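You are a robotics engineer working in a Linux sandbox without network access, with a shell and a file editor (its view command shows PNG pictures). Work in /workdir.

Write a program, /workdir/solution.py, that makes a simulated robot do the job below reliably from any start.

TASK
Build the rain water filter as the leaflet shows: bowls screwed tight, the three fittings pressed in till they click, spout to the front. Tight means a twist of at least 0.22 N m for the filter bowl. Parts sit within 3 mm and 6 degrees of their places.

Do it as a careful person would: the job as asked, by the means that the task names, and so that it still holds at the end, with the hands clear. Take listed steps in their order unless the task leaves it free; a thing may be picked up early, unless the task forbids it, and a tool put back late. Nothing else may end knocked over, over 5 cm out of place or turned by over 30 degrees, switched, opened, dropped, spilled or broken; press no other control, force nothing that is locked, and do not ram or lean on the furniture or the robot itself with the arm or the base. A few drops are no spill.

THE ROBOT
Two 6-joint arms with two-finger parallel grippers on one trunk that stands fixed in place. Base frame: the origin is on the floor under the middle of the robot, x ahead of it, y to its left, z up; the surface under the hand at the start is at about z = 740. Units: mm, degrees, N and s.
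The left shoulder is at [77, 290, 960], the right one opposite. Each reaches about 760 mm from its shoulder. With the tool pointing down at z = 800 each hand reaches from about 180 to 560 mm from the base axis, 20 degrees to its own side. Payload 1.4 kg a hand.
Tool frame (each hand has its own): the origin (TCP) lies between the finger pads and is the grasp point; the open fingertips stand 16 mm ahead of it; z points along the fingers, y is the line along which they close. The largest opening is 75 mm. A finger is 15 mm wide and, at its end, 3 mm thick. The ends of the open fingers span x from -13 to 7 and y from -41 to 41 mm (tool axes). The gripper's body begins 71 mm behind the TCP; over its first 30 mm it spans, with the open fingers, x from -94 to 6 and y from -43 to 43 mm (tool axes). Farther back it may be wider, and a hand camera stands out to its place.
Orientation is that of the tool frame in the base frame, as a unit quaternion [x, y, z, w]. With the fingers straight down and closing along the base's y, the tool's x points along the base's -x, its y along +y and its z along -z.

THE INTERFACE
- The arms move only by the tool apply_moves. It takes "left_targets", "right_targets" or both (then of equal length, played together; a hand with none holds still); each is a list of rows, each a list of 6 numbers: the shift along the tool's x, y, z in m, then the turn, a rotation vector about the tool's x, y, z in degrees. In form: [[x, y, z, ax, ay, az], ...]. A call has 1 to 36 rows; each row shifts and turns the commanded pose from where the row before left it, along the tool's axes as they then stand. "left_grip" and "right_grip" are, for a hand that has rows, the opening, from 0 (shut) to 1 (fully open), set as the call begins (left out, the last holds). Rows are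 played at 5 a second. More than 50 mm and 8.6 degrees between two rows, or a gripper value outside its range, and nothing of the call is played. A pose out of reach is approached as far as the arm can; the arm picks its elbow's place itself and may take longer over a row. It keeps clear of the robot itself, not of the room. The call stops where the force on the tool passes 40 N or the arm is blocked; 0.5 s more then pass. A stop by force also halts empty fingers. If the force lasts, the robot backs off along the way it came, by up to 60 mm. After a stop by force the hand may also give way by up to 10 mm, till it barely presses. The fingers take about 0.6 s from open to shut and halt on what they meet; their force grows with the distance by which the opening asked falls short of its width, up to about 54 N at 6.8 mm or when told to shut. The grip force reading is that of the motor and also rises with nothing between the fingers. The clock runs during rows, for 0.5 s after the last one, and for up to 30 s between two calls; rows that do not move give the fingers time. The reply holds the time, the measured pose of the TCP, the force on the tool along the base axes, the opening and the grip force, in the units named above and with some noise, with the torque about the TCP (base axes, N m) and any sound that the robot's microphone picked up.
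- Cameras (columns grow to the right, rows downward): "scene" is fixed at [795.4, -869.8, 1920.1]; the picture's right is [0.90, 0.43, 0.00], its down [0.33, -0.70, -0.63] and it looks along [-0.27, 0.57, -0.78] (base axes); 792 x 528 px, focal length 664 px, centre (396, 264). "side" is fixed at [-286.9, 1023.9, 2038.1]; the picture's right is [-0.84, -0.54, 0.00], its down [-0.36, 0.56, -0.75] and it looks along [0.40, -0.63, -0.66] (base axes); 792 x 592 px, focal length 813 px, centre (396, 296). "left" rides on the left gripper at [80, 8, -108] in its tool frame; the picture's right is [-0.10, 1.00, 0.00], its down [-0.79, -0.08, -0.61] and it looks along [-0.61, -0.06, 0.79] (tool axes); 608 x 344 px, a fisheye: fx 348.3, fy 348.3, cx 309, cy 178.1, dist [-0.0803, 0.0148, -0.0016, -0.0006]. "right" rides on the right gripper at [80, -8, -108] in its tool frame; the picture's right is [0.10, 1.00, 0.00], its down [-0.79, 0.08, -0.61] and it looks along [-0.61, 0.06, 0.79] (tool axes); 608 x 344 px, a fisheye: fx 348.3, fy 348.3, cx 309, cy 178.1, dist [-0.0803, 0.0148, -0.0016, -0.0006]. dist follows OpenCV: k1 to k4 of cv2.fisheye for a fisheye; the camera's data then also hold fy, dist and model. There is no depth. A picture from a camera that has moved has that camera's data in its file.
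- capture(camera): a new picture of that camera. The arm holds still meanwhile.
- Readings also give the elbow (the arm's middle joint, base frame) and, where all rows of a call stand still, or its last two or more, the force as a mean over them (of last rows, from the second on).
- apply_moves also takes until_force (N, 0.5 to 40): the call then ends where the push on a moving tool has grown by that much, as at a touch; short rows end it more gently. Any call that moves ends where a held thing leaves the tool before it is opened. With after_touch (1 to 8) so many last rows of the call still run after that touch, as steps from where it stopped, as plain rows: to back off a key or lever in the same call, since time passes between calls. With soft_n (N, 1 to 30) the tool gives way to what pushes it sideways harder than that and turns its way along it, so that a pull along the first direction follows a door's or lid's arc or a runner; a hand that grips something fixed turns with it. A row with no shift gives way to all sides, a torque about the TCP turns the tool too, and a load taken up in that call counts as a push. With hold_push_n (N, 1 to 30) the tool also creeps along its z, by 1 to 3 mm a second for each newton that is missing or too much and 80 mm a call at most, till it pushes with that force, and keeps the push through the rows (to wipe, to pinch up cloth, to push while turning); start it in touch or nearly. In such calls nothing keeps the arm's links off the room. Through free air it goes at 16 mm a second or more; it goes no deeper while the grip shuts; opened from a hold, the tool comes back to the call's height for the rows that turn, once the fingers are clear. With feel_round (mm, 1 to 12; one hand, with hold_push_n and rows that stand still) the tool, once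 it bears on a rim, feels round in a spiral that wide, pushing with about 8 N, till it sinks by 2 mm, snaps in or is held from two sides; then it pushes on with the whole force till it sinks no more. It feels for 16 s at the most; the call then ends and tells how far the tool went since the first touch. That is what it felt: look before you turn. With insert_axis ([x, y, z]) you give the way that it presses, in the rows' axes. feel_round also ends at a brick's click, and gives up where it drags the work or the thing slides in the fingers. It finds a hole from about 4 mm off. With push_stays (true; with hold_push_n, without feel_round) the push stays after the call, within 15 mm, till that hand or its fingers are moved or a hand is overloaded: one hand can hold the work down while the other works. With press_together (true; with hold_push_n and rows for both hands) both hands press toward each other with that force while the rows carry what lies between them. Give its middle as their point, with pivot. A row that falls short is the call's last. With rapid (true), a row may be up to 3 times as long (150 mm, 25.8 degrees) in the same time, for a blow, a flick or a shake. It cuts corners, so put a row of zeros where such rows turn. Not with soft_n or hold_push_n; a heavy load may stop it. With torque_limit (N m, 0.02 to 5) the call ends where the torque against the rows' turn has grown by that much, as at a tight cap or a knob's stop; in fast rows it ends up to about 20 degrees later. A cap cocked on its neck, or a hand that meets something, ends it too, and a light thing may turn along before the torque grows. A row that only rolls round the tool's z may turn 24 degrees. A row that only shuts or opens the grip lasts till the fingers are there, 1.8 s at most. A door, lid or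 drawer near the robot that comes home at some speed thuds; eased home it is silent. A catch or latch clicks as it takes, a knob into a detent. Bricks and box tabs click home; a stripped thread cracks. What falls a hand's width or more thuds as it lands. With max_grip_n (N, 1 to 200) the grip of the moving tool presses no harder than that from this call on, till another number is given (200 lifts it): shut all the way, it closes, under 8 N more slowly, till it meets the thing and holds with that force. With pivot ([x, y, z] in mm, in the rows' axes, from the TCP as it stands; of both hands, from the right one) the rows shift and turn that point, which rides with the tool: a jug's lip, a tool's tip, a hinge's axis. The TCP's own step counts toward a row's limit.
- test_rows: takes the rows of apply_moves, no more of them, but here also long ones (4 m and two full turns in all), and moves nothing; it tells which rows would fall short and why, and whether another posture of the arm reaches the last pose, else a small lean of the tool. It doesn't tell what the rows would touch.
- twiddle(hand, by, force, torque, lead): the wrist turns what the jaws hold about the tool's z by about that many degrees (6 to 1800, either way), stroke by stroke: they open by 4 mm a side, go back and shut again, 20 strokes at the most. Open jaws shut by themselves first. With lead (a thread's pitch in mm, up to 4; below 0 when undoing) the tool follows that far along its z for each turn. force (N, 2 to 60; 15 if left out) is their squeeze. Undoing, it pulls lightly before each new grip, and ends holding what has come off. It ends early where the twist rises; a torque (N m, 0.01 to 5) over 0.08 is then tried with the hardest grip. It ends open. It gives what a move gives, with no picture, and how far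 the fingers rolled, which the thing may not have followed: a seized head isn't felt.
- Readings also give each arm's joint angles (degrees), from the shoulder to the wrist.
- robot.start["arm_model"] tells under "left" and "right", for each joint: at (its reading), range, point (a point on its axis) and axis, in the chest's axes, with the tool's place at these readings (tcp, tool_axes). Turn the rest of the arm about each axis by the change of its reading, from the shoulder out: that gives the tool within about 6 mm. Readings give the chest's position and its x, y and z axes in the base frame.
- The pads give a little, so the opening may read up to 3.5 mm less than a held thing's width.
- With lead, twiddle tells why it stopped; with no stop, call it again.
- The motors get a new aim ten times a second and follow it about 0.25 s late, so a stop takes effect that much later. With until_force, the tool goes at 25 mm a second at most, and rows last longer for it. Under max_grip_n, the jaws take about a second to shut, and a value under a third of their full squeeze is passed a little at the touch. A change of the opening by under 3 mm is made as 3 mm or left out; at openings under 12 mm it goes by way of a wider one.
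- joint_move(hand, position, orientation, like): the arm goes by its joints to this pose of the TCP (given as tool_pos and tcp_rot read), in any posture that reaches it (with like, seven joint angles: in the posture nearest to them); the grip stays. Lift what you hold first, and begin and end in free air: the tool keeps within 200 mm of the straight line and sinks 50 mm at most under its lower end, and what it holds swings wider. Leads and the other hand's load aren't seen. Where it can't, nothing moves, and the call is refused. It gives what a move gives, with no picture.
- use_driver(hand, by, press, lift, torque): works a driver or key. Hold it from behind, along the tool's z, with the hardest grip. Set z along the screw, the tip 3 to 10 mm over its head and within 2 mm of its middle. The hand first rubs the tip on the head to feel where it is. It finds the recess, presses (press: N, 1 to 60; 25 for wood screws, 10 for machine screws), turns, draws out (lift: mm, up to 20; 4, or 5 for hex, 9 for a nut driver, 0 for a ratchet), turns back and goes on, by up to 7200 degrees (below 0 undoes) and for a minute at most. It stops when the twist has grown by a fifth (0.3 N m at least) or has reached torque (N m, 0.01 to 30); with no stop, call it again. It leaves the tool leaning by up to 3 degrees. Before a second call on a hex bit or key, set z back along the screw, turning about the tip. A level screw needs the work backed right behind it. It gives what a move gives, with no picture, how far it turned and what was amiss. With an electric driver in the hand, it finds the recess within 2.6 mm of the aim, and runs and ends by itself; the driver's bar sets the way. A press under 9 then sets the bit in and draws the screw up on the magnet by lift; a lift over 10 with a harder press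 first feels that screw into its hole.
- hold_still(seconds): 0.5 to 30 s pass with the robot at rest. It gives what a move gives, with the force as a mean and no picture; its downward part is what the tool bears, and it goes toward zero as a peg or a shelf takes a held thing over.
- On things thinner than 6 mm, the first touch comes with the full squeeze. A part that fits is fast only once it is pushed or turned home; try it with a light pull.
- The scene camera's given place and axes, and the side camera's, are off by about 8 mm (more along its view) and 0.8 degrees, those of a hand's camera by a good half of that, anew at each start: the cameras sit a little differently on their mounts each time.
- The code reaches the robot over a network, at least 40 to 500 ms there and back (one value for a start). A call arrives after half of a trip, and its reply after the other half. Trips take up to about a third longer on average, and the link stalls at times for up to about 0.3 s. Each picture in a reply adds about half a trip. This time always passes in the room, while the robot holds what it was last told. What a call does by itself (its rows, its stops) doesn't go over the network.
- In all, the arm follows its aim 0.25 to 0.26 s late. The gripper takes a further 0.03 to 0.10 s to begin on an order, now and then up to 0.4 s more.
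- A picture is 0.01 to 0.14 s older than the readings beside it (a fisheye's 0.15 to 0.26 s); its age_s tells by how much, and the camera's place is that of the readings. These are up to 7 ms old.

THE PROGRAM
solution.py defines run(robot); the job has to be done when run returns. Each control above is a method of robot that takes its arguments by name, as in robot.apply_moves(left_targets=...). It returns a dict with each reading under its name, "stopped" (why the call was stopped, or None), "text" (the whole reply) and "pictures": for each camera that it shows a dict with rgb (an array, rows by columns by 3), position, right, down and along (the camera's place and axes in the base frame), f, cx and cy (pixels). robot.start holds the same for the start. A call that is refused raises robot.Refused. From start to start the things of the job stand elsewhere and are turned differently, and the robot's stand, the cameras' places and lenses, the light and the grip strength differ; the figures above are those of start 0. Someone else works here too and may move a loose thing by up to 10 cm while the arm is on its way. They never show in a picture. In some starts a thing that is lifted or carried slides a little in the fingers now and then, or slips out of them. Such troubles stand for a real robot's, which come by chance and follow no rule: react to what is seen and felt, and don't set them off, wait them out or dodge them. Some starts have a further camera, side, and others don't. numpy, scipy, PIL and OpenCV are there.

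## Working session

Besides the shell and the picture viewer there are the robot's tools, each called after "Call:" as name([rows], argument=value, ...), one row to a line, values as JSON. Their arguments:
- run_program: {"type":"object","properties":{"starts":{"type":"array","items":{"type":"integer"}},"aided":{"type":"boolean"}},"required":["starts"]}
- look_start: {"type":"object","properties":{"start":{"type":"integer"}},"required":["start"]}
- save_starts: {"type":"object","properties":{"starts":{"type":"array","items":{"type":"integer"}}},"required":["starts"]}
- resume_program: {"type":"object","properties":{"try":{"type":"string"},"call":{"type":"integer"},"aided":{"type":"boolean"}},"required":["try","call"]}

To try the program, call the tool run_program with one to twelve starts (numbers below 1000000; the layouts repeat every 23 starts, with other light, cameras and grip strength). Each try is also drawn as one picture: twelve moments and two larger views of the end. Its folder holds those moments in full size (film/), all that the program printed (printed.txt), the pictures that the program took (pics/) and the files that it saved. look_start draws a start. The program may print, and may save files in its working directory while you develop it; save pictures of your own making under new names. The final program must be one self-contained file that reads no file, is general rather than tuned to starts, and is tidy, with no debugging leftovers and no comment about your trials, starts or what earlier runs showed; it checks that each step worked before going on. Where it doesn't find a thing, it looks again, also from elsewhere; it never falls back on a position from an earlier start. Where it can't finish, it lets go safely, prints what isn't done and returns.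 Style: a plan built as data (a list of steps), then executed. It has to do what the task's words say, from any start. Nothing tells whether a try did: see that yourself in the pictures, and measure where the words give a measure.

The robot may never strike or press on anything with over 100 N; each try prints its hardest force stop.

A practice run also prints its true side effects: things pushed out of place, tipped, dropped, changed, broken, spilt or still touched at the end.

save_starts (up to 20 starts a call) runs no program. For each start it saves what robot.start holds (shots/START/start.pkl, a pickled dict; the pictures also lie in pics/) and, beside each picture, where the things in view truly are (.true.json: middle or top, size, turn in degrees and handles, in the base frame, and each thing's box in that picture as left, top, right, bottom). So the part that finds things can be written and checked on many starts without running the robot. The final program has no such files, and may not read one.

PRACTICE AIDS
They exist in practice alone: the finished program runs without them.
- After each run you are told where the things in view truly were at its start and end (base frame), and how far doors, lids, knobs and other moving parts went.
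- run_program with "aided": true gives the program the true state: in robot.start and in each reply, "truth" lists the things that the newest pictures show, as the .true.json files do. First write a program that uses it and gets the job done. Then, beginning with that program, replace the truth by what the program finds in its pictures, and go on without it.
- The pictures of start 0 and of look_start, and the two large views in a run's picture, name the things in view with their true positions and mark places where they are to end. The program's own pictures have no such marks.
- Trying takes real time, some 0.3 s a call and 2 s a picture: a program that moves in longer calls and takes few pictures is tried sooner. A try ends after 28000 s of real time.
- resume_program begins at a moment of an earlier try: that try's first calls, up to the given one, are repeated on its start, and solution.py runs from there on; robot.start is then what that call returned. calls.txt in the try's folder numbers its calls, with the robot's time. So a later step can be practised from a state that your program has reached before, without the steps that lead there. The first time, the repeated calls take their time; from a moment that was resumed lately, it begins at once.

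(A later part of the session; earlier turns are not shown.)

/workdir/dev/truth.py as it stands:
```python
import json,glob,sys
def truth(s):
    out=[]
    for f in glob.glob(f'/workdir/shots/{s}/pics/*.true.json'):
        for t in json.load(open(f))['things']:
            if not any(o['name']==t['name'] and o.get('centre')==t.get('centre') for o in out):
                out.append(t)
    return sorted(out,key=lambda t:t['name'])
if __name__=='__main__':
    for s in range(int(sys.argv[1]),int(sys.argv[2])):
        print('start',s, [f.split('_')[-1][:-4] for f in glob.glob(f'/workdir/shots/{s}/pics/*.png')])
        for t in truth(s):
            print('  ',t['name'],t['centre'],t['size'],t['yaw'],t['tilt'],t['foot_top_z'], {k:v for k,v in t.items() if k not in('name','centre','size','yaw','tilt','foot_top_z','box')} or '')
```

View /workdir/v/sc0.png

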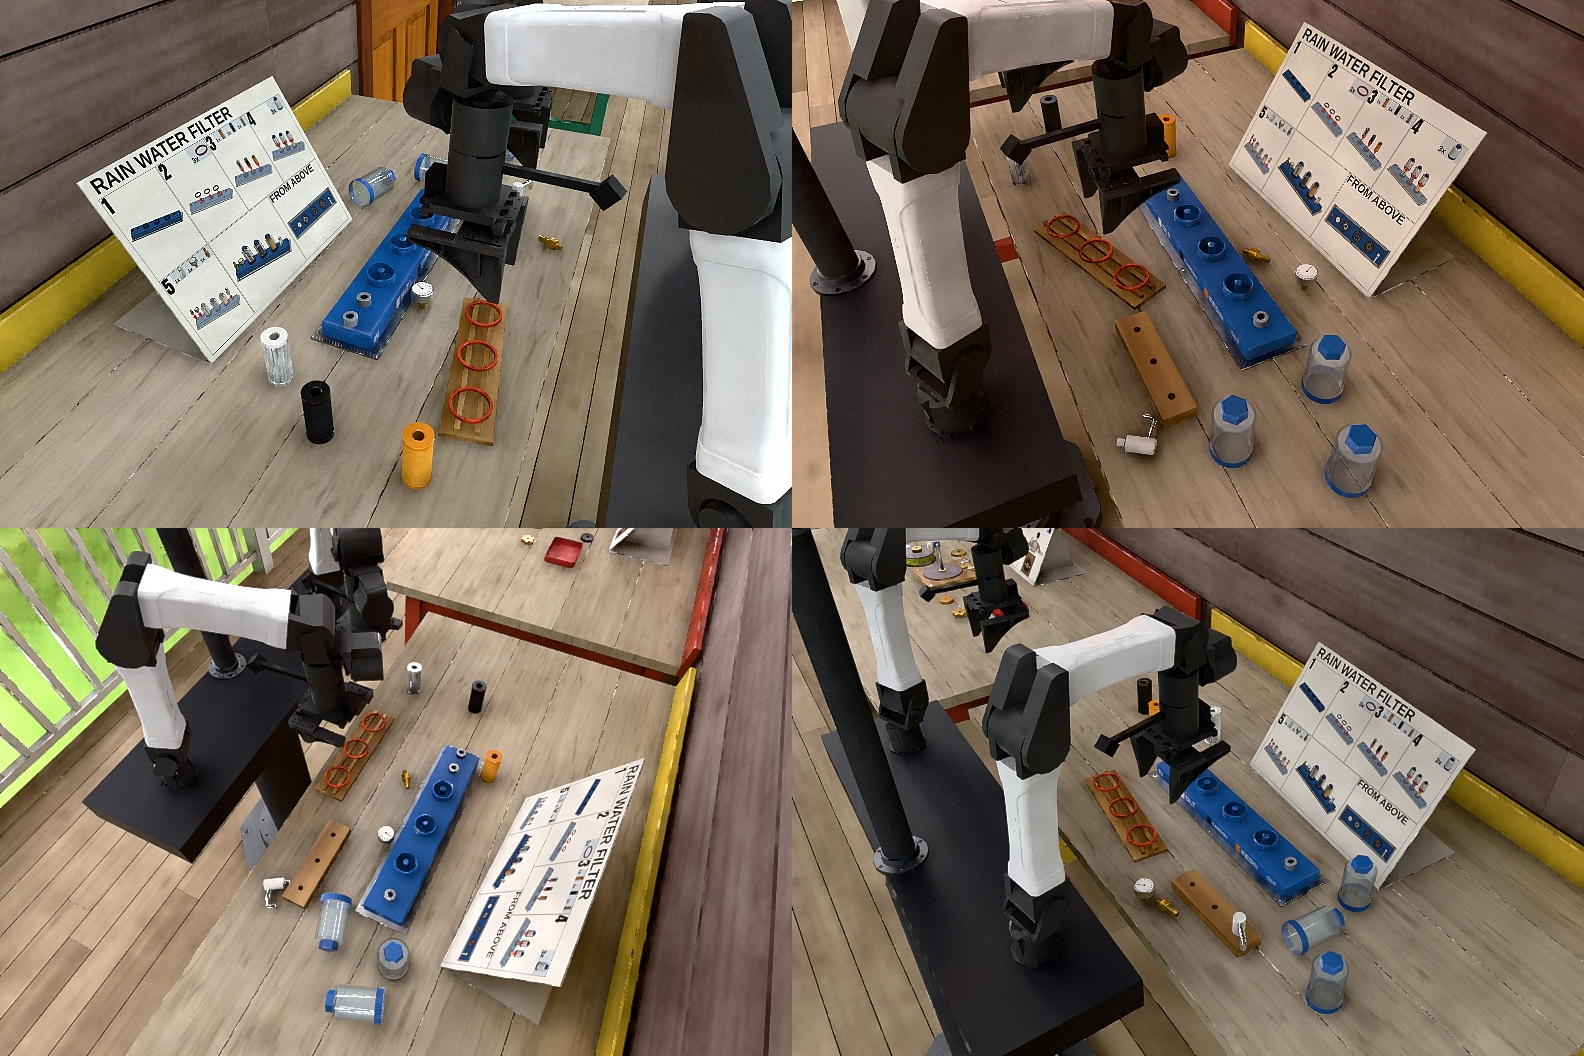

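```bash
cd /workdir; python3 - <<'E'
import sys; sys.path.insert(0,'dev')
from truth import truth
import pickle
for s in range(0,26):
    T=truth(s)
    st=pickle.load(open(f'shots/{s}/start.pkl','rb'))
    print('start',s,list(st['pictures']), st['pictures']['scene']['position'], st['pictures']['scene']['f'], st['pictures']['scene']['rgb'].shape, st['arm_model']['left']['point'][0])
    line=''
    for t in T:
        if t['name']=='rubber seal': continue
        n={'carbon cartridge':'Cc','filter bowl':'B','fittings holder':'H','hose tail':'ht','outlet spout':'sp','pleated cartridge':'Cp','pressure gauge':'g','resin cartridge':'Cr','seal rest':'SR'}.get(t['name'],t['name'])
        c=t['centre']
        line+=f" {n}({c[0]:.0f},{c[1]:.0f},{c[2]-740:.0f}|{t['yaw']:.0f},{t['tilt']})"
    print(line, sum(t['name']=='rubber seal' for t in T))
E
```

```text
start 0 ['scene', 'right', 'left', 'side'] [ 795.4 -869.8 1920.1] 663.8 (528, 792, 3) [60.0, 300.0, -40.9]
 Cc(361,315,41|136,0) B(601,-443,49|-98,0) B(482,-536,49|-75,0) B(404,-423,28|73,91) H(282,-307,11|-69,0) ht(416,-16,10|-96,90) sp(302,-389,35|-9,4) Cp(530,156,41|78,0) g(592,-252,20|150,0) Cr(436,246,41|62,0) SR(296,-26,8|-92,0) 3
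start 1 ['scene', 'right', 'left', 'side'] [ 244.7  601.3 1372.6] 576.4 (528, 792, 3) [60.0, 300.0, -40.9]
 Cc(502,228,41|58,0) B(677,-335,28|-106,91) B(484,-554,28|-132,91) B(569,-439,28|176,91) H(390,-327,11|-85,0) ht(305,-297,10|-23,90) sp(387,-412,35|-25,4) Cp(598,166,41|-166,0) g(465,-49,20|119,0) Cr(365,237,41|167,0) SR(348,35,8|-80,0) 3
start 2 ['scene', 'right', 'left', 'side'] [ 135.8 -789.9 1507.6] 643.2 (528, 792, 3) [60.0, 300.0, -40.9]
 Cc(362,410,41|48,0) B(527,-386,49|-117,0) B(481,-516,49|-51,0) B(365,-418,49|-78,0) H(320,-260,11|-90,0) ht(567,-117,10|-56,90) sp(262,-349,8|57,90) Cp(257,271,41|-137,0) g(605,-211,20|176,0) Cr(554,236,41|150,0) SR(320,-1,8|-69,0) 3
start 3 ['scene', 'right', 'left', 'side'] [ 676.3 -597.5 1644.1] 465.8 (528, 792, 3) [60.0, 300.0, -40.9]
 Cc(512,236,41|-149,0) B(597,-422,49|-84,0) B(567,-514,28|-160,91) B(463,-410,28|-70,91) H(370,-310,11|-90,0) ht(447,-43,10|-55,90) sp(330,-402,8|-58,90) Cp(343,227,41|33,0) g(473,-201,20|135,0) Cr(615,51,41|-35,0) SR(306,-21,8|-91,0) 3
start 4 ['scene', 'right', 'left', 'side'] [-130.3 -972.8 1725.5] 725.3 (528, 792, 3) [60.0, 300.0, -40.9]
 Cc(607,300,41|99,0) B(605,-423,49|-76,0) B(422,-547,49|-91,0) B(487,-449,28|-4,91) H(376,-314,11|-88,0) ht(312,-261,10|-76,90) sp(368,-398,35|-28,4) Cp(673,112,41|-40,0) g(293,-218,20|-70,0) Cr(581,203,41|-2,0) SR(376,2,8|-97,0) 3
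start 5 ['scene', 'right', 'left', 'side'] [ 753.1 -680.7 1386.4] 595.9 (528, 792, 3) [60.0, 300.0, -40.9]
 Cc(494,346,41|59,0) B(518,-267,49|-96,0) B(473,-389,28|-21,91) B(427,-270,28|76,91) H(320,-160,11|-90,0) ht(404,148,10|154,90) sp(245,-225,8|51,90) Cp(616,183,41|-6,0) g(346,-380,20|142,0) Cr(393,334,41|2,0) SR(288,96,8|-103,0) 3
start 6 ['scene', 'right', 'left', 'side'] [ 763.3  522.3 1585.7] 503.4 (528, 792, 3) [60.0, 300.0, -40.9]
 Cc(638,327,41|20,0) B(589,-384,49|-106,0) B(539,-529,49|-85,0) B(469,-364,28|158,91) H(355,-243,11|-91,0) ht(441,-10,10|83,90) sp(343,-327,35|-31,4) Cp(436,133,41|-56,0) g(654,-303,20|154,180) Cr(519,297,41|95,0) SR(346,29,8|-96,0) 3
start 7 ['scene', 'right', 'left', 'side'] [ 171.  -715.6 1591.7] 506.1 (528, 792, 3) [60.0, 300.0, -40.9]
 Cc(585,170,41|162,0) B(530,-380,49|-90,0) B(493,-494,28|143,91) B(446,-376,28|72,91) H(320,-260,11|-90,0) ht(588,-404,10|-126,90) leaflet(748,-122,133|-86,0) sp(377,-307,8|82,90) Cp(455,228,41|-114,0) g(371,-507,20|-54,0) Cr(564,9,41|42,0) SR(280,87,8|-83,0) 3
start 8 ['scene', 'right', 'left', 'side'] [ 894.  672. 1867.] 725.3 (528, 792, 3) [60.0, 300.0, -40.9]
 Cc(496,363,41|34,0) B(600,-338,49|-80,0) B(637,-439,28|168,91) B(465,-327,49|-79,0) H(370,-210,11|-90,0) ht(427,83,10|24,90) sp(393,-408,8|163,90) Cp(427,255,41|169,0) g(607,-233,20|-47,0) Cr(555,263,41|17,0) SR(333,133,8|-82,0) 3
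start 9 ['scene', 'right', 'left', 'side'] [  699.6 -1146.9  1675. ] 725.3 (528, 792, 3) [60.0, 300.0, -40.9]
 Cc(395,371,41|-39,0) B(635,-348,49|-108,0) B(550,-492,28|92,91) B(461,-358,28|19,91) H(359,-132,11|-57,0) ht(435,-141,10|-5,90) sp(377,-227,8|-21,90) Cp(629,204,41|-161,0) g(636,2,20|97,0) Cr(547,248,41|117,0) SR(370,173,8|-76,0) 3
start 10 ['scene', 'right', 'left', 'side'] [ -29.1 -728.3 1536.9] 543.7 (528, 792, 3) [60.0, 300.0, -40.9]
 Cc(588,147,41|14,0) B(648,-452,49|-110,0) B(418,-594,28|74,91) B(478,-488,28|1,91) H(370,-360,11|-90,0) ht(429,-231,10|11,90) sp(314,-452,8|70,90) Cp(415,252,41|2,0) g(429,-130,25|-9,155) Cr(498,183,41|99,0) SR(352,-42,8|-72,0) 3
start 11 ['scene', 'right', 'left', 'side'] [ -347.7 -1222.5  1881.6] 725.3 (528, 792, 3) [60.0, 300.0, -40.9]
 Cc(532,248,41|-25,0) B(689,-369,49|-93,0) B(487,-499,49|-67,0) B(464,-349,49|-69,0) H(365,-231,11|-80,0) ht(393,-146,10|-103,90) sp(356,-307,24|59,9) Cp(676,-75,41|164,0) g(478,-121,20|-107,0) Cr(664,205,41|124,0) SR(363,56,8|-92,0) 3
start 12 ['scene', 'right', 'left', 'side'] [ 554.9 -783.9 1495.9] 491.7 (528, 792, 3) [60.0, 300.0, -40.9]
 Cc(446,267,41|148,0) B(635,-375,28|178,91) B(548,-497,28|1,91) B(423,-426,49|-81,0) H(320,-260,11|-90,0) ht(565,-135,10|-8,90) sp(397,-310,8|97,90) Cp(399,339,41|105,0) g(251,-270,20|121,0) Cr(553,176,41|9,0) SR(365,14,8|-98,0) 3
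start 13 ['scene', 'right', 'left', 'side'] [ 164.   710.4 1417.1] 647.9 (528, 792, 3) [60.0, 300.0, -40.9]
 Cc(630,287,41|23,0) B(544,-361,49|-78,0) B(518,-472,49|-86,0) B(439,-372,49|-80,0) H(317,-217,11|-88,0) ht(371,-49,10|73,90) sp(310,-301,35|-28,4) Cp(538,212,41|41,0) g(561,-573,20|-165,0) Cr(435,291,41|178,0) SR(297,32,8|-87,0) 3
start 14 ['scene', 'right', 'left', 'side'] [ 169.2  598.  1482.3] 564.0 (528, 792, 3) [60.0, 300.0, -40.9]
 Cc(541,280,41|-132,0) B(614,-342,49|-87,0) B(496,-453,49|-125,0) B(488,-346,49|-63,0) H(392,-262,11|-86,0) ht(295,-286,10|-49,90) sp(387,-347,35|-26,4) Cp(706,181,41|39,0) g(466,-18,20|-30,0) Cr(301,233,41|-104,0) SR(427,207,8|-90,0) 3
start 15 ['scene', 'right', 'left', 'side'] [ 217.1  399.7 1669.1] 579.0 (528, 792, 3) [60.0, 300.0, -40.9]
 Cc(643,39,41|12,0) B(609,-352,49|-54,0) B(492,-526,49|-60,0) B(469,-406,49|-90,0) H(370,-260,11|-90,0) ht(434,126,10|136,90) sp(447,-297,8|33,90) Cp(557,286,41|-129,0) g(295,-410,20|17,0) Cr(511,202,41|-12,0) SR(342,89,8|-93,0) 3
start 16 ['scene', 'right', 'left', 'side'] [ 627.6  654.8 1583.7] 544.2 (528, 792, 3) [60.0, 300.0, -40.9]
 Cc(565,307,41|-161,0) B(523,-262,49|-90,0) B(473,-419,49|-112,0) B(386,-326,49|-70,0) H(337,-137,11|-79,0) ht(417,-177,10|-115,90) sp(294,-229,8|-105,90) Cp(613,250,41|0,0) g(598,-110,20|22,0) Cr(544,397,41|-172,0) SR(369,259,8|-94,0) 3
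start 17 ['scene', 'right', 'left', 'side'] [ 135.9 -696.6 1578.3] 560.2 (528, 792, 3) [60.0, 300.0, -40.9]
 Cc(394,397,41|-59,0) B(623,-364,28|141,91) B(608,-464,49|-93,0) B(496,-349,49|-79,0) H(370,-210,11|-90,0) ht(421,-479,10|79,90) sp(443,-269,8|129,90) Cp(661,193,41|86,0) g(427,-47,20|-103,180) Cr(640,5,41|120,0) SR(348,113,8|-81,0) 3
start 18 ['scene', 'right', 'left', 'side'] [ 515.7 -907.  1428.5] 574.0 (528, 792, 3) [60.0, 300.0, -40.9]
 Cc(456,302,41|130,0) B(724,-279,28|-122,91) B(554,-376,49|-54,0) B(472,-280,49|-97,0) H(370,-160,11|-90,0) ht(328,-105,10|-84,90) sp(312,-216,8|80,90) Cp(693,340,41|172,0) g(388,-485,20|-137,0) Cr(345,114,41|12,0) SR(425,118,8|-87,0) 3
start 19 ['scene', 'right', 'left', 'side'] [ 643.2  285.5 1649.4] 652.2 (528, 792, 3) [60.0, 300.0, -40.9]
 Cc(435,183,41|-6,0) B(610,-424,49|-74,0) B(463,-563,28|155,91) B(421,-436,28|83,91) H(320,-310,11|-90,0) ht(592,-116,10|-108,90) leaflet(743,-128,133|-92,0) sp(244,-435,8|-108,90) Cp(329,244,41|171,0) g(367,-287,20|-50,0) Cr(531,137,41|171,0) SR(305,-50,8|-86,0) 3
start 20 ['scene', 'right', 'left', 'side'] [  753.6 -1333.6  1898.5] 725.3 (528, 792, 3) [60.0, 300.0, -40.9]
 Cc(386,339,41|-142,0) B(584,-276,28|-88,91) B(602,-405,49|-54,0) B(496,-340,49|-73,0) H(320,-160,11|-90,0) ht(380,222,10|69,90) leaflet(694,21,133|-84,0) sp(267,-244,8|-71,90) Cp(391,273,41|-79,0) g(254,-364,20|-156,0) Cr(368,462,41|-100,0) SR(275,133,8|-95,0) 3
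start 21 ['scene', 'right', 'left', 'side'] [ 449.2 -677.8 1654.3] 448.2 (528, 792, 3) [60.0, 300.0, -40.9]
 Cc(457,337,41|-32,0) B(660,-358,28|100,91) B(613,-523,49|-105,0) B(515,-413,49|-112,0) H(404,-281,11|-95,0) ht(472,-228,10|-77,90) sp(382,-333,36|136,0) Cp(516,104,41|-49,0) g(447,-498,20|-66,0) Cr(486,-19,41|48,0) SR(382,16,8|-79,0) 3
start 22 ['scene', 'right', 'left', 'side'] [ 838.6 -560.6 1560.8] 565.9 (528, 792, 3) [60.0, 300.0, -40.9]
 Cc(494,261,41|33,0) B(636,-270,49|-97,0) B(544,-421,49|-72,0) B(502,-298,28|-174,91) H(369,-153,11|-93,0) ht(473,-55,10|-111,90) sp(354,-236,35|-33,4) Cp(492,21,41|-26,0) g(481,102,20|124,180) Cr(618,313,41|173,0) SR(385,157,8|-79,0) 3
start 23 ['scene', 'right', 'left', 'side'] [ -13.2 1037.7 2145.7] 725.3 (528, 792, 3) [60.0, 300.0, -40.9]
 Cc(361,315,41|136,0) B(601,-443,49|-98,0) B(482,-536,49|-75,0) B(404,-423,28|73,91) H(282,-307,11|-69,0) ht(416,-16,10|-96,90) leaflet(763,-135,133|-96,0) sp(302,-389,35|-9,4) Cp(530,156,41|78,0) g(592,-252,20|150,0) Cr(436,246,41|62,0) SR(296,-26,8|-92,0) 3
start 24 ['scene', 'right', 'left', 'side'] [-525.7 1275.8 2236.7] 725.3 (528, 792, 3) [60.0, 300.0, -40.9]
 Cc(502,228,41|58,0) B(677,-335,28|-106,91) B(484,-554,28|-132,91) B(569,-439,28|176,91) H(390,-327,11|-85,0) ht(305,-297,10|-23,90) sp(387,-412,35|-25,4) Cp(598,166,41|-166,0) g(465,-49,20|119,0) Cr(365,237,41|167,0) SR(348,35,8|-80,0) 3
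start 25 ['scene', 'right', 'left', 'side'] [   79.  -1167.8  1564.3] 725.3 (528, 792, 3) [60.0, 300.0, -40.9]
 Cc(362,410,41|48,0) B(527,-386,49|-117,0) B(481,-516,49|-51,0) B(365,-418,49|-78,0) H(320,-260,11|-90,0) ht(567,-117,10|-56,90) sp(262,-349,8|57,90) Cp(257,271,41|-137,0) g(605,-211,20|176,0) Cr(554,236,41|150,0) SR(320,-1,8|-69,0) 3
```

```bash
cd /workdir; python3 - <<'E'
from PIL import Image
im=Image.open('shots/1/pics/000_scene.png').crop((70,60,370,370)).resize((900,930),Image.LANCZOS)
im2=Image.open('shots/2/pics/000_scene.png').crop((420,10,720,320)).resize((900,930),Image.LANCZOS)
W=Image.new('RGB',(1800,930));W.paste(im,(0,0));W.paste(im2,(900,0));W.save('v/a.png')
E
```

```text
(no output)
```

View /workdir/v/a.png

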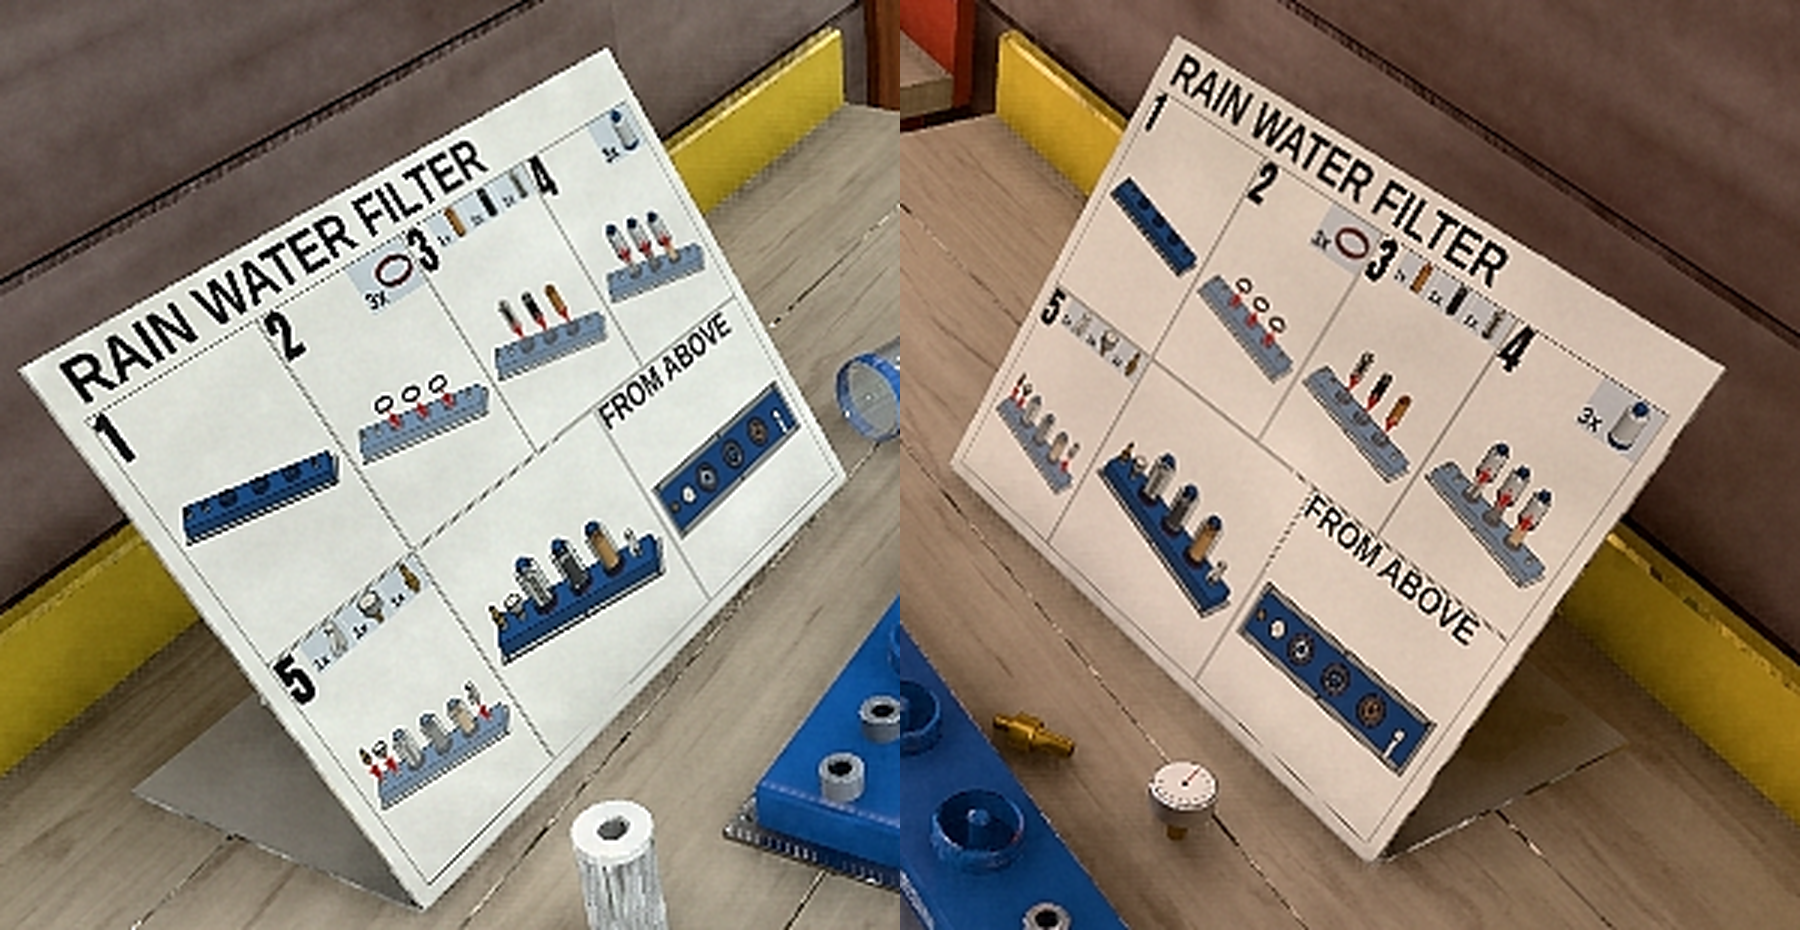

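View /workdir/v/sc1.png

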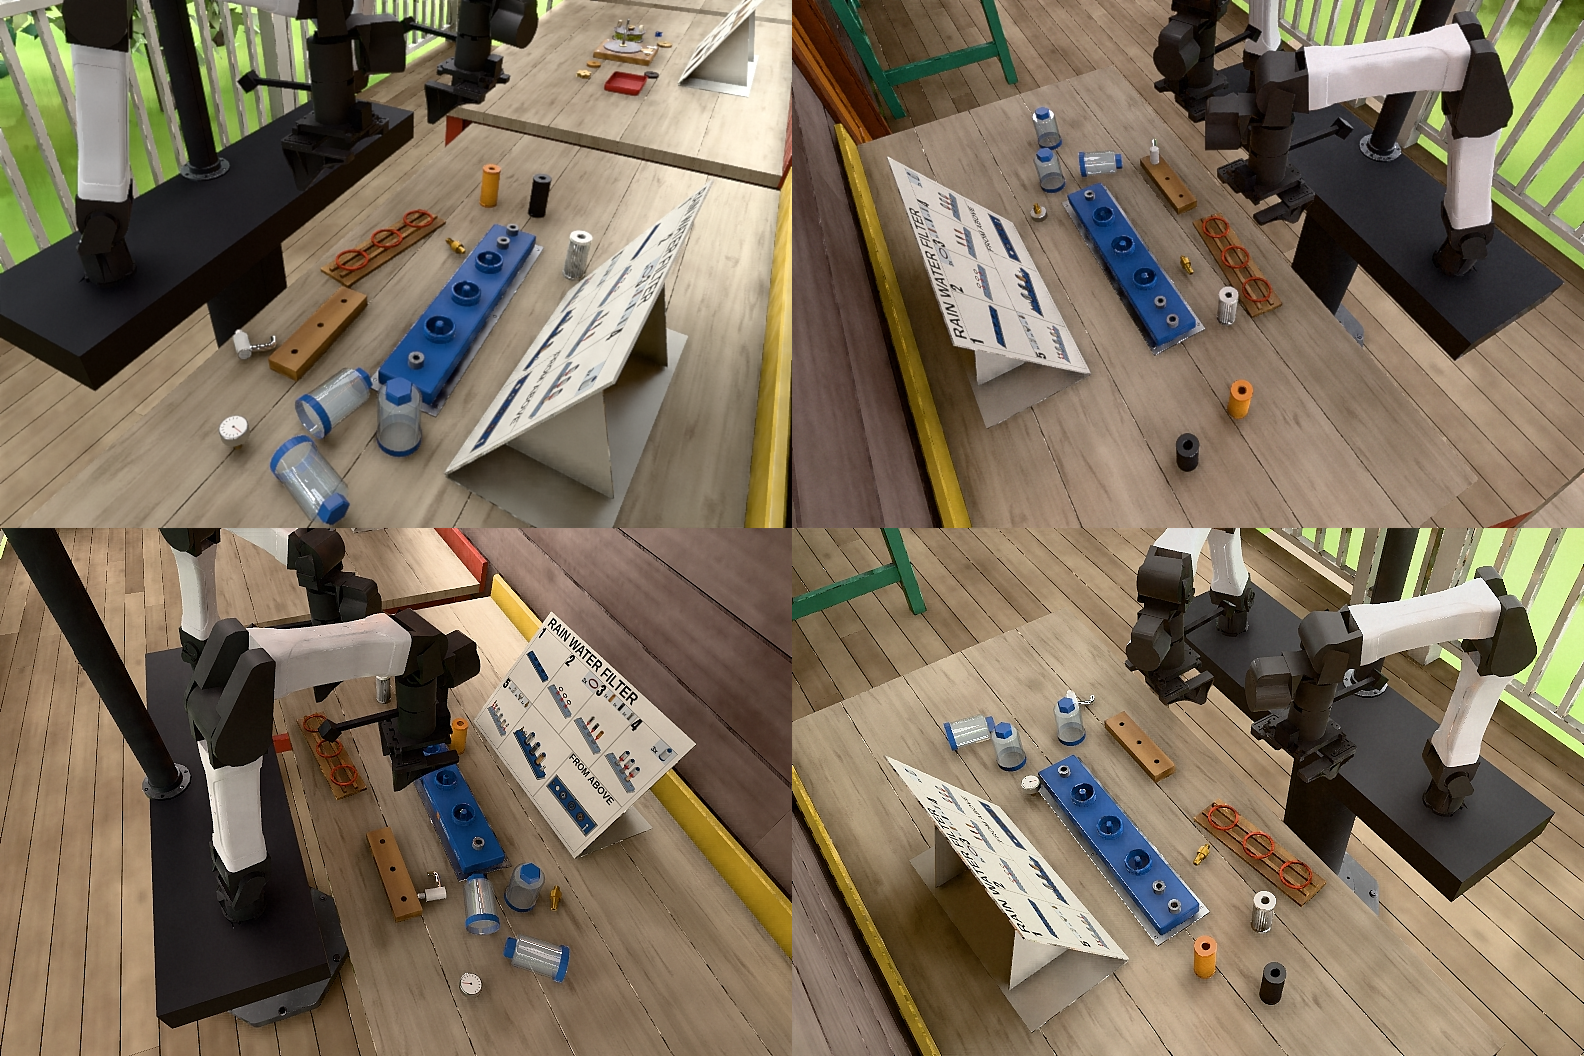

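```bash
cd /workdir; python3 - <<'E'
import pickle,numpy as np,cv2
from scipy.spatial.transform import Rotation as Ro
np.set_printoptions(precision=2,suppress=True,linewidth=150)
for s in (0,1,2,7):
    st=pickle.load(open(f'shots/{s}/start.pkl','rb'))
    print(s,st['chest position'])
    for h in('left','right'):
        m=st['arm_model'][h]
        P=np.array(m['point']);A=np.array(m['axis']);at=np.array(m['at'])
        tcp=np.array(m['tcp']);R=np.array(m['tool_axes']).T
        # unwind to zero
        P=P.copy();A=A.copy()
        ref=np.array([0,0,0,90,90,90,0.])
        for i in range(7):
            if i==2: continue
            r=Ro.from_rotvec(A[i]*np.radians(ref[i]-at[i])).as_matrix()
            for j in range(i+1,7):
                P[j]=r@(P[j]-P[i])+P[i];A[j]=r@A[j]
            tcp=r@(tcp-P[i])+P[i];R=r@R
        print(h,P.tolist().__repr__()[:0],np.round(P,1).tolist(),np.round(A,3).tolist(),tcp,np.round(R,3).tolist())
def ray(p,u,v):
    d=p['right']*(u-p['cx'])/p['f']+p['down']*(v-p['cy'])/p['f']+p['along'];return d
for s in range(23):
    st=pickle.load(open(f'shots/{s}/start.pkl','rb'))
    out=[]
    for c in ('scene','side'):
        p=st['pictures'][c]
        hsv=cv2.cvtColor(p['rgb'],cv2.COLOR_RGB2HSV)
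        m=((hsv[...,0]>95)&(hsv[...,0]<125)&(hsv[...,1]>130)&(hsv[...,2]>50)).astype(np.uint8)
        n,l,stt,_=cv2.connectedComponentsWithStats(m)
        k=1+np.argmax(stt[1:,4])
        v,u=np.nonzero(l==k)
        d=p['right']*((u-p['cx'])/p['f'])[:,None]+p['down']*((v-p['cy'])/p['f'])[:,None]+p['along']
        X=p['position']+d*((765-p['position'][2])/d[:,2])[:,None]
        (cx,cy),(a,b),ang=cv2.minAreaRect(X[:,:2].astype(np.float32))
        if a<b:a,b,ang=b,a,ang+90
        out.append(np.round([cx,cy,a,b,ang%180]))
    print(s,*out)
E
```

```text
0 [-0.0, -0.0, 960.0]
left  [[60.0, 300.0, -40.9], [80.0, 299.9, 0.0], [80.0, 299.9, 0.0], [80.0, 300.0, 264.0], [325.0, 300.0, 324.0], [364.5, 299.9, 249.9], [325.0, 300.0, 214.7]] [[0.0, 0.0, -1.0], [0.0, 1.0, 0.0], [0.0, 0.0, 0.0], [0.0, 1.0, 0.0], [0.0, 1.0, -0.0], [1.0, -0.0, -0.0], [0.0, -0.0, 1.0]] [281.  300.   83.7] [[-1.0, 0.0, -0.0], [0.0, 1.0, 0.0], [0.0, 0.0, -1.0]]
right  [[60.0, -300.0, -40.9], [80.0, -300.0, 0.0], [80.0, -300.0, 0.0], [80.0, -300.0, 264.0], [325.0, -300.0, 324.1], [364.5, -300.0, 250.1], [325.0, -300.0, 214.8]] [[0.0, 0.0, 1.0], [0.0, 1.0, 0.0], [0.0, 0.0, 0.0], [0.0, 1.0, 0.0], [0.0, 1.0, 0.0], [-1.0, 0.0, -0.0], [0.0, -0.0, -1.0]] [ 280.99 -300.06   83.75] [[-1.0, -0.0, 0.0], [0.0, 1.0, -0.0], [-0.0, -0.0, -1.0]]
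1 [-0.0, -0.1, 959.8]
left  [[60.0, 300.0, -40.9], [80.0, 300.0, 0.0], [80.0, 300.0, 0.0], [80.0, 299.9, 263.9], [325.1, 300.0, 324.0], [364.5, 300.0, 250.0], [325.1, 300.0, 214.7]] [[0.0, 0.0, -1.0], [-0.0, 1.0, 0.0], [0.0, 0.0, 0.0], [-0.0, 1.0, 0.0], [-0.0, 1.0, -0.0], [1.0, -0.0, 0.0], [0.0, -0.0, 1.0]] [280.99 300.    83.75] [[-1.0, -0.0, -0.0], [-0.0, 1.0, 0.0], [-0.0, 0.0, -1.0]]
right  [[60.0, -300.0, -40.9], [80.0, -300.0, 0.0], [80.0, -300.0, 0.0], [80.0, -300.0, 264.1], [325.0, -300.0, 324.0], [364.4, -300.0, 250.0], [325.0, -300.0, 214.7]] [[0.0, 0.0, 1.0], [0.0, 1.0, 0.0], [0.0, 0.0, 0.0], [0.0, 1.0, 0.0], [0.0, 1.0, 0.0], [-1.0, 0.0, 0.0], [0.0, 0.0, -1.0]] [ 280.96 -300.04   83.71] [[-1.0, 0.0, 0.0], [0.0, 1.0, 0.0], [0.0, 0.0, -1.0]]
2 [0.1, 0.2, 960.1]
left  [[60.0, 300.0, -40.9], [80.0, 299.9, 0.0], [80.0, 299.9, 0.0], [80.1, 300.0, 264.0], [325.1, 300.0, 323.9], [364.5, 300.1, 250.0], [325.0, 300.0, 214.6]] [[0.0, 0.0, -1.0], [0.0, 1.0, 0.0], [0.0, 0.0, 0.0], [0.0, 1.0, -0.0], [0.0, 1.0, 0.0], [1.0, -0.0, -0.0], [0.0, 0.0, 1.0]] [281.   300.04  83.73] [[-1.0, 0.0, -0.0], [0.0, 1.0, -0.0], [0.0, 0.0, -1.0]]
right  [[60.0, -300.0, -40.9], [80.0, -300.0, 0.0], [80.0, -300.0, 0.0], [80.0, -300.0, 264.0], [325.0, -299.9, 324.0], [364.5, -300.0, 250.0], [325.0, -300.0, 214.7]] [[0.0, 0.0, 1.0], [0.0, 1.0, 0.0], [0.0, 0.0, 0.0], [0.0, 1.0, 0.0], [0.0, 1.0, 0.0], [-1.0, 0.0, 0.0], [-0.0, -0.0, -1.0]] [ 280.95 -300.05   83.68] [[-1.0, 0.0, -0.0], [0.0, 1.0, -0.0], [0.0, -0.0, -1.0]]
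7 [-0.1, 0.1, 959.9]
left  [[60.0, 300.0, -40.9], [80.0, 299.9, 0.0], [80.0, 299.9, 0.0], [80.0, 300.0, 264.0], [325.0, 299.9, 324.0], [364.5, 300.0, 250.0], [325.0, 300.0, 214.8]] [[0.0, 0.0, -1.0], [0.0, 1.0, 0.0], [0.0, 0.0, 0.0], [0.0, 1.0, 0.0], [0.0, 1.0, 0.0], [1.0, -0.0, 0.0], [-0.0, 0.0, 1.0]] [280.95 300.01  83.75] [[-1.0, 0.0, 0.0], [0.0, 1.0, -0.0], [-0.0, -0.0, -1.0]]
right  [[60.0, -300.0, -40.9], [80.0, -300.0, 0.0], [80.0, -300.0, 0.0], [80.1, -300.0, 264.0], [325.0, -300.0, 323.9], [364.5, -300.0, 249.9], [325.1, -300.0, 214.6]] [[0.0, 0.0, 1.0], [0.0, 1.0, 0.0], [0.0, 0.0, 0.0], [0.0, 1.0, 0.0], [0.0, 1.0, 0.0], [-1.0, 0.0, 0.0], [-0.0, -0.0, -1.0]] [ 281.01 -299.98   83.67] [[-1.0, 0.0, -0.0], [0.0, 1.0, -0.0], [0.0, -0.0, -1.0]]
0 [ 481. -159.  430.   88.   90.] [497.  42. 140.  98.  90.]
1 [ 544. -152.  472.  107.   90.] [ 523. -154.  457.  117.   90.]
2 [ 478. -108.  426.   94.   91.] [ 466. -126.  450.   94.   90.]
3 [ 539. -154.  431.   86.   90.] [ 538. -140.  447.  102.   90.]
4 [ 523. -165.  384.  111.   90.] [ 540. -139.  453.   85.   90.]
5 [498.  -6. 460.  91.  90.] [487.   9. 456. 114.  90.]
6 [ 529. -107.  450.   88.   89.] [536. -80. 456. 110.  88.]
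7 [ 477. -184.  258.   91.   90.] [494. -90. 439.  89.  90.]
8 [553. -35. 438.  88.  90.] [550.  67. 247.  93.  90.]
9 [523. -66. 442.  85.  90.] [526. -51. 431.  99.  90.]
10 [ 521. -281.  315.  110.   90.] [ 520. -188.  457.   87.   90.]
11 [ 595. -108.  453.  142.   89.] [ 584. -108.  450.   91.   90.]
12 [488. -65. 458.  83.  90.] [480. -86. 466. 114.  90.]
13 [486. -82. 479. 113.  93.] [497. -88. 442.  90.  90.]
14 [528. -11. 385.  94.  90.] [547. -42. 432.  91.  90.]
15 [550.  -1. 257.  93.  91.] [539. -85. 449.  84.  90.]
16 [488.  13. 441.  86.  90.] [492. 162. 151.  98.  90.]
17 [530. -39. 455.  96.  89.] [546. -35. 438.  91.  90.]
18 [546.  -6. 449.  83.  90.] [526.  38. 388. 111.  90.]
19 [ 500. -155.  438.   85.   89.] [ 487. -156.  459.  101.   90.]
20 [504. -17. 400.  82.  89.] [498.   4. 432.  91.  90.]
21 [ 592. -101.  434.   85.   90.] [602. -85. 437.  85.  91.]
22 [579.  24. 439.  88.  90.] [562.  -0. 447. 103.  90.]
```

```bash
cd /workdir; cat > dev/kin.py <<'E'
import math
import numpy as np
import cv2
from scipy.spatial.transform import Rotation as Ro

SIDE = {'left': 1.0, 'right': -1.0}
CHEST_Z = 960.0
Q_LO = np.array([-148, -88, 2, -88, 2, -118.0])
Q_HI = np.array([173, 118, 175, 88, 178, 118.0])


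def rot(axis, deg):
    a = np.asarray(axis, float)
    return cv2.Rodrigues(a / np.linalg.norm(a) * math.radians(deg))[0]


def rx(d):
    c, s = math.cos(math.radians(d)), math.sin(math.radians(d))
    return np.array([[1, 0, 0], [0, c, -s], [0, s, c]])


def ry(d):
    c, s = math.cos(math.radians(d)), math.sin(math.radians(d))
    return np.array([[c, 0, s], [0, 1, 0], [-s, 0, c]])


def rz(d):
    c, s = math.cos(math.radians(d)), math.sin(math.radians(d))
    return np.array([[c, -s, 0], [s, c, 0], [0, 0, 1]])


def pose(R=None, p=(0, 0, 0)):
    T = np.eye(4)
    if R is not None:
        T[:3, :3] = R
    T[:3, 3] = p
    return T


def inv(T):
    return pose(T[:3, :3].T, -T[:3, :3].T @ T[:3, 3])


def rotvec(R):
    return Ro.from_matrix(R).as_rotvec(degrees=True)


DOWN = np.diag([-1.0, 1.0, -1.0])


def fk(hand, q, frames=False):
    s = SIDE[hand]
    R1 = rz(-s * q[0])
    base = np.array([60, 300 * s, CHEST_Z])
    sh = base + R1 @ [20, 0, 0]
    R2 = R1 @ ry(q[1])
    el = sh + R2 @ [0, 0, 264]
    R3 = R2 @ ry(q[2] - 90)
    wr = el + R3 @ [245, 0, 60]
    R4 = R3 @ ry(q[3] - 90)
    w = wr + R4 @ [0, 0, -74]
    R5 = R4 @ rx(s * (q[4] - 90))
    R6 = R5 @ rz(s * q[5])
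    T = pose(R6 @ DOWN, w + R6 @ [-44, 0, -166.3])
    if frames:
        pts = np.array([base, sh, el, wr, w, w])
        axes = np.array([[0, 0, -s], R1[:, 1], R1[:, 1], R1[:, 1], s * R4[:, 0], s * R5[:, 2]])
        return T, pts, axes
    return T


def ik(hand, T):
    s = SIDE[hand]
    R6 = T[:3, :3] @ DOWN
    w = T[:3, 3] - R6 @ [-44, 0, -166.3] - [60, 300 * s, CHEST_Z]
    az = math.degrees(math.atan2(w[1], w[0]))
    M = rz(-az) @ R6
    b = math.degrees(math.asin(max(-1, min(1, -M[1, 2]))))
    a = math.degrees(math.atan2(M[0, 2], M[2, 2]))
    c = math.degrees(math.atan2(M[1, 0], M[1, 1]))
    r = math.hypot(w[0], w[1]) - 20 + 74 * math.sin(math.radians(a))
    z = w[2] + 74 * math.cos(math.radians(a))
    l1, l2 = 264.0, math.hypot(245, 60)
    d = math.hypot(r, z)
    if d > l1 + l2 or d < 30:
        return None
    bend = math.degrees(math.acos((d * d - l1 * l1 - l2 * l2) / (2 * l1 * l2)))
    q2 = math.degrees(math.atan2(r, z) - math.atan2(l2 * math.sin(math.radians(bend)), l1 + l2 * math.cos(math.radians(bend))))
    q3 = bend + math.degrees(math.atan2(60, 245))
    q4 = a + 180 - q2 - q3
    return np.array([-s * az, q2, q3, (q4 + 180) % 360 - 180, 90 + s * b, s * c])


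def margin(q):
    if q is None:
        return -99.0
    return float(min(np.min(q - Q_LO), np.min(Q_HI - q), q[2] - 25))


def tool(p, az, tilt, roll=0.0):
    return pose(rz(az) @ ry(-tilt) @ rz(roll) @ DOWN, p)
E
cat > dev/t1.py <<'E'
from kin import *
import pickle
np.set_printoptions(precision=2,suppress=True,linewidth=150)
st=pickle.load(open('/workdir/shots/0/start.pkl','rb'))
for h in SIDE:
    q=np.delete(st['arm_model'][h]['at'],2)
    T=fk(h,q);print(T[:3,3],st[h+'_tool_pos'],Ro.from_matrix(T[:3,:3]).as_quat(),st[h+'_tcp_rot'],ik(h,T),q)
for z in (760,790,830,870,910,960,1000):
    row=[]
    for tilt in(-45,-30,-15,0,10,20,30,40,50,60,90):
        ok=[D for D in range(60,800,5) if margin(ik('right',tool([60+D,-300,z],0,tilt)))>2]
        row.append(f'{tilt}:{ok[0]}-{ok[-1]}' if ok else f'{tilt}:none')
    print(z,*row)
E
cd dev; python3 t1.py
```

```text
[ 309.3   120.91 1000.21] [309.1, 120.8, 1000.2] [ 0.01  1.   -0.01 -0.  ] [0.005, 1.0, -0.006, -0.001] [31.15 15.76 82.   81.92 89.32 30.51] [31.15 15.76 82.   81.92 89.32 30.51]
[ 291.69 -161.55  974.06] [291.8, -161.4, 974.0] [-0.    1.    0.01 -0.  ] [-0.003, 1.0, 0.005, -0.001] [26.39  7.8  97.62 74.43 89.42 26.1 ] [26.39  7.8  97.62 74.43 89.42 26.1 ]
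760 -45:60-275 -30:60-350 -15:60-425 0:65-485 10:105-525 20:150-570 30:195-610 40:235-650 50:270-685 60:320-715 90:590-745
790 -45:60-260 -30:60-340 -15:60-415 0:60-480 10:80-525 20:125-565 30:175-610 40:225-650 50:270-685 60:300-715 90:580-755
830 -45:60-235 -30:60-320 -15:60-400 0:60-475 10:60-515 20:60-560 30:80-600 40:190-645 50:250-685 60:300-715 90:555-765
870 -45:60-200 -30:60-285 -15:60-380 0:60-465 10:60-505 20:60-550 30:60-595 40:110-635 50:155-675 60:275-710 90:520-770
910 -45:60-145 -30:60-235 -15:60-345 0:60-440 10:60-490 20:60-535 30:60-580 40:85-625 50:135-665 60:180-705 90:460-770
960 -45:none -30:none -15:70-265 0:60-395 10:60-465 20:60-510 30:60-560 40:75-605 50:100-650 60:155-690 90:345-770
1000 -45:none -30:none -15:none 0:110-335 10:85-425 20:70-485 30:60-535 40:75-585 50:100-635 60:125-675 90:305-765
```

```bash
cd /workdir; cat > dev/exp_base.py <<'E'

import pickle, time
np.set_printoptions(precision=1, suppress=True, linewidth=170)
LOG = []

class Bot:
    def __init__(s, robot):
        s.r = robot
        s.last = robot.start
        s.cmd = {h: s.read(h) for h in SIDE}
        s.n = 0
    def read(s, h):
        return pose(Ro.from_quat(s.last[h + '_tcp_rot']).as_matrix(), s.last[h + '_tool_pos'])
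    def q(s, h):
        return np.delete(s.last[h + '_joint angles'], 2)
    def note(s, kind, rep):
        s.last = rep
        LOG.append((kind, {k: v for k, v in rep.items()}, {h: s.cmd[h].copy() for h in SIDE}))
    def rows(s, h, Ts):
        out = []; c = s.cmd[h]
        for T in Ts:
            d = inv(c) @ T
            out.append([float(x) for x in d[:3, 3] / 1000] + [float(x) for x in rotvec(d[:3, :3])])
            c = T
        return out
    def play(s, h, Ts, grip=None, show=True, **kw):
        for i in range(0, len(Ts), 36):
            part = Ts[i:i + 36]
            a = {h + '_targets': s.rows(h, part)}
            if grip is not None: a[h + '_grip'] = grip
            rep = s.r.apply_moves(**a, **kw)
            s.cmd[h] = part[-1]
            s.note('move', rep)
            if rep['stopped']:
                print('STOPPED', rep['stopped']); s.cmd[h] = s.read(h); break
        if show: s.show(h)
        return rep
    def show(s, h):
        m = s.read(h); c = s.cmd[h]; qc = ik(h, c)
        print('t %.1f' % s.last['time'], h, m[:3, 3], 'err', m[:3, 3] - c[:3, 3], rotvec(m[:3, :3] @ c[:3, :3].T), 'dq', None if qc is None else s.q(h) - qc, 'F', s.last[h + '_contact_force'], 'T', s.last[h+'_torque'], 'o', s.last[h + '_opening'], s.last[h + '_finger_force'])
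    def line(s, h, T, step=25, dstep=6, **kw):
        c = s.cmd[h]; rv = rotvec(T[:3, :3] @ c[:3, :3].T)
        n = max(1, int(math.ceil(max(np.linalg.norm(T[:3, 3] - c[:3, 3]) / step, np.linalg.norm(rv) / dstep))))
        Ts = [pose(Ro.from_rotvec(rv * k / n, degrees=True).as_matrix() @ c[:3, :3], c[:3, 3] + (T[:3, 3] - c[:3, 3]) * k / n) for k in range(1, n + 1)]
        return s.play(h, Ts, **kw)
    def jmove(s, h, T, **kw):
        q0 = ik(h, s.cmd[h]); q1 = ik(h, T)
        assert margin(q1) > 0, (q1, T)
        if q0 is None: q0 = s.q(h)
        n = 1
        while True:
            Ts = [fk(h, q0 + (q1 - q0) * k / n) for k in range(1, n + 1)]
            r = np.array(s.rows(h, Ts))
            if np.linalg.norm(r[:, :3], axis=1).max() < .035 and np.linalg.norm(r[:, 3:], axis=1).max() < 7.5: break
            n += 1
        return s.play(h, Ts + [Ts[-1]], **kw)
    def snap(s, cam):
        t = time.time()
        rep = s.r.capture(camera=cam)
        s.note('snap ' + cam, rep)
        return rep['pictures'][cam]
    def save(s):
        pickle.dump((s.r.start, LOG), open('log.pkl', 'wb'))

def radial(h, p, tilt, roll=0.0, daz=0.0):
    return tool(p, math.degrees(math.atan2(p[1] - 300 * SIDE[h], p[0] - 60)) + daz, tilt, roll)

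def view(h, target, az, elev, dist):
    """tool pose whose camera looks at target from azimuth az (looking direction), elev degrees down"""
    R = tool((0, 0, 0), az, 90 - elev - 37.6)[:3, :3]
    along = R @ np.array([-0.61, -0.06 * SIDE[h], 0.79])
    return pose(R, np.array(target) - along * dist - R @ [80, 8 * SIDE[h], -108])
E
cat > dev/e1.py <<'E'

def run(robot):
    b = Bot(robot)
    import os
    print(os.getcwd(), os.listdir('.'), [a for a in dir(robot) if not a.startswith('_')])
    t0 = time.time()
    try:
        h = 'right'
        for i in range(3):
            rep = b.play(h, [b.cmd[h]] * 2)
        print(rep['text']); print(list(rep), list(rep['pictures']))
        b.jmove('left', radial('left', (330, 300, 1000), 10))
        for tgt, az, el, d in [((490, -150, 770), 10, 52, 330), ((490, -150, 770), 10, 45, 230), ((490, -240, 770), 0, 45, 220), ((490, -330, 770), 0, 45, 220), ((490, -240, 770), 0, 25, 220),
                               ((490, -60, 770), 25, 40, 230), ((592, -252, 760), 0, 30, 250), ((420, -16, 750), 35, 52, 220), ((295, -116, 760), 35, 65, 210), ((302, -389, 775), -20, 60, 210), ((404, -423, 768), -20, 55, 240), ((482, -536, 789), -25, 40, 260), ((760, -135, 870), 5, 15, 330)]:
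            T = view(h, tgt, az, el, d)
            print('view', tgt, T[:3, 3], ik(h, T))
            if margin(ik(h, T)) < 1: continue
            b.jmove(h, T)
            b.snap(h)
            print('real', time.time() - t0)
        b.snap('scene'); b.snap('side')
        print(b.last['text'])
    finally:
        b.save()
E
cat dev/kin.py dev/exp_base.py dev/e1.py > solution.py
```

```text
(no output)
```

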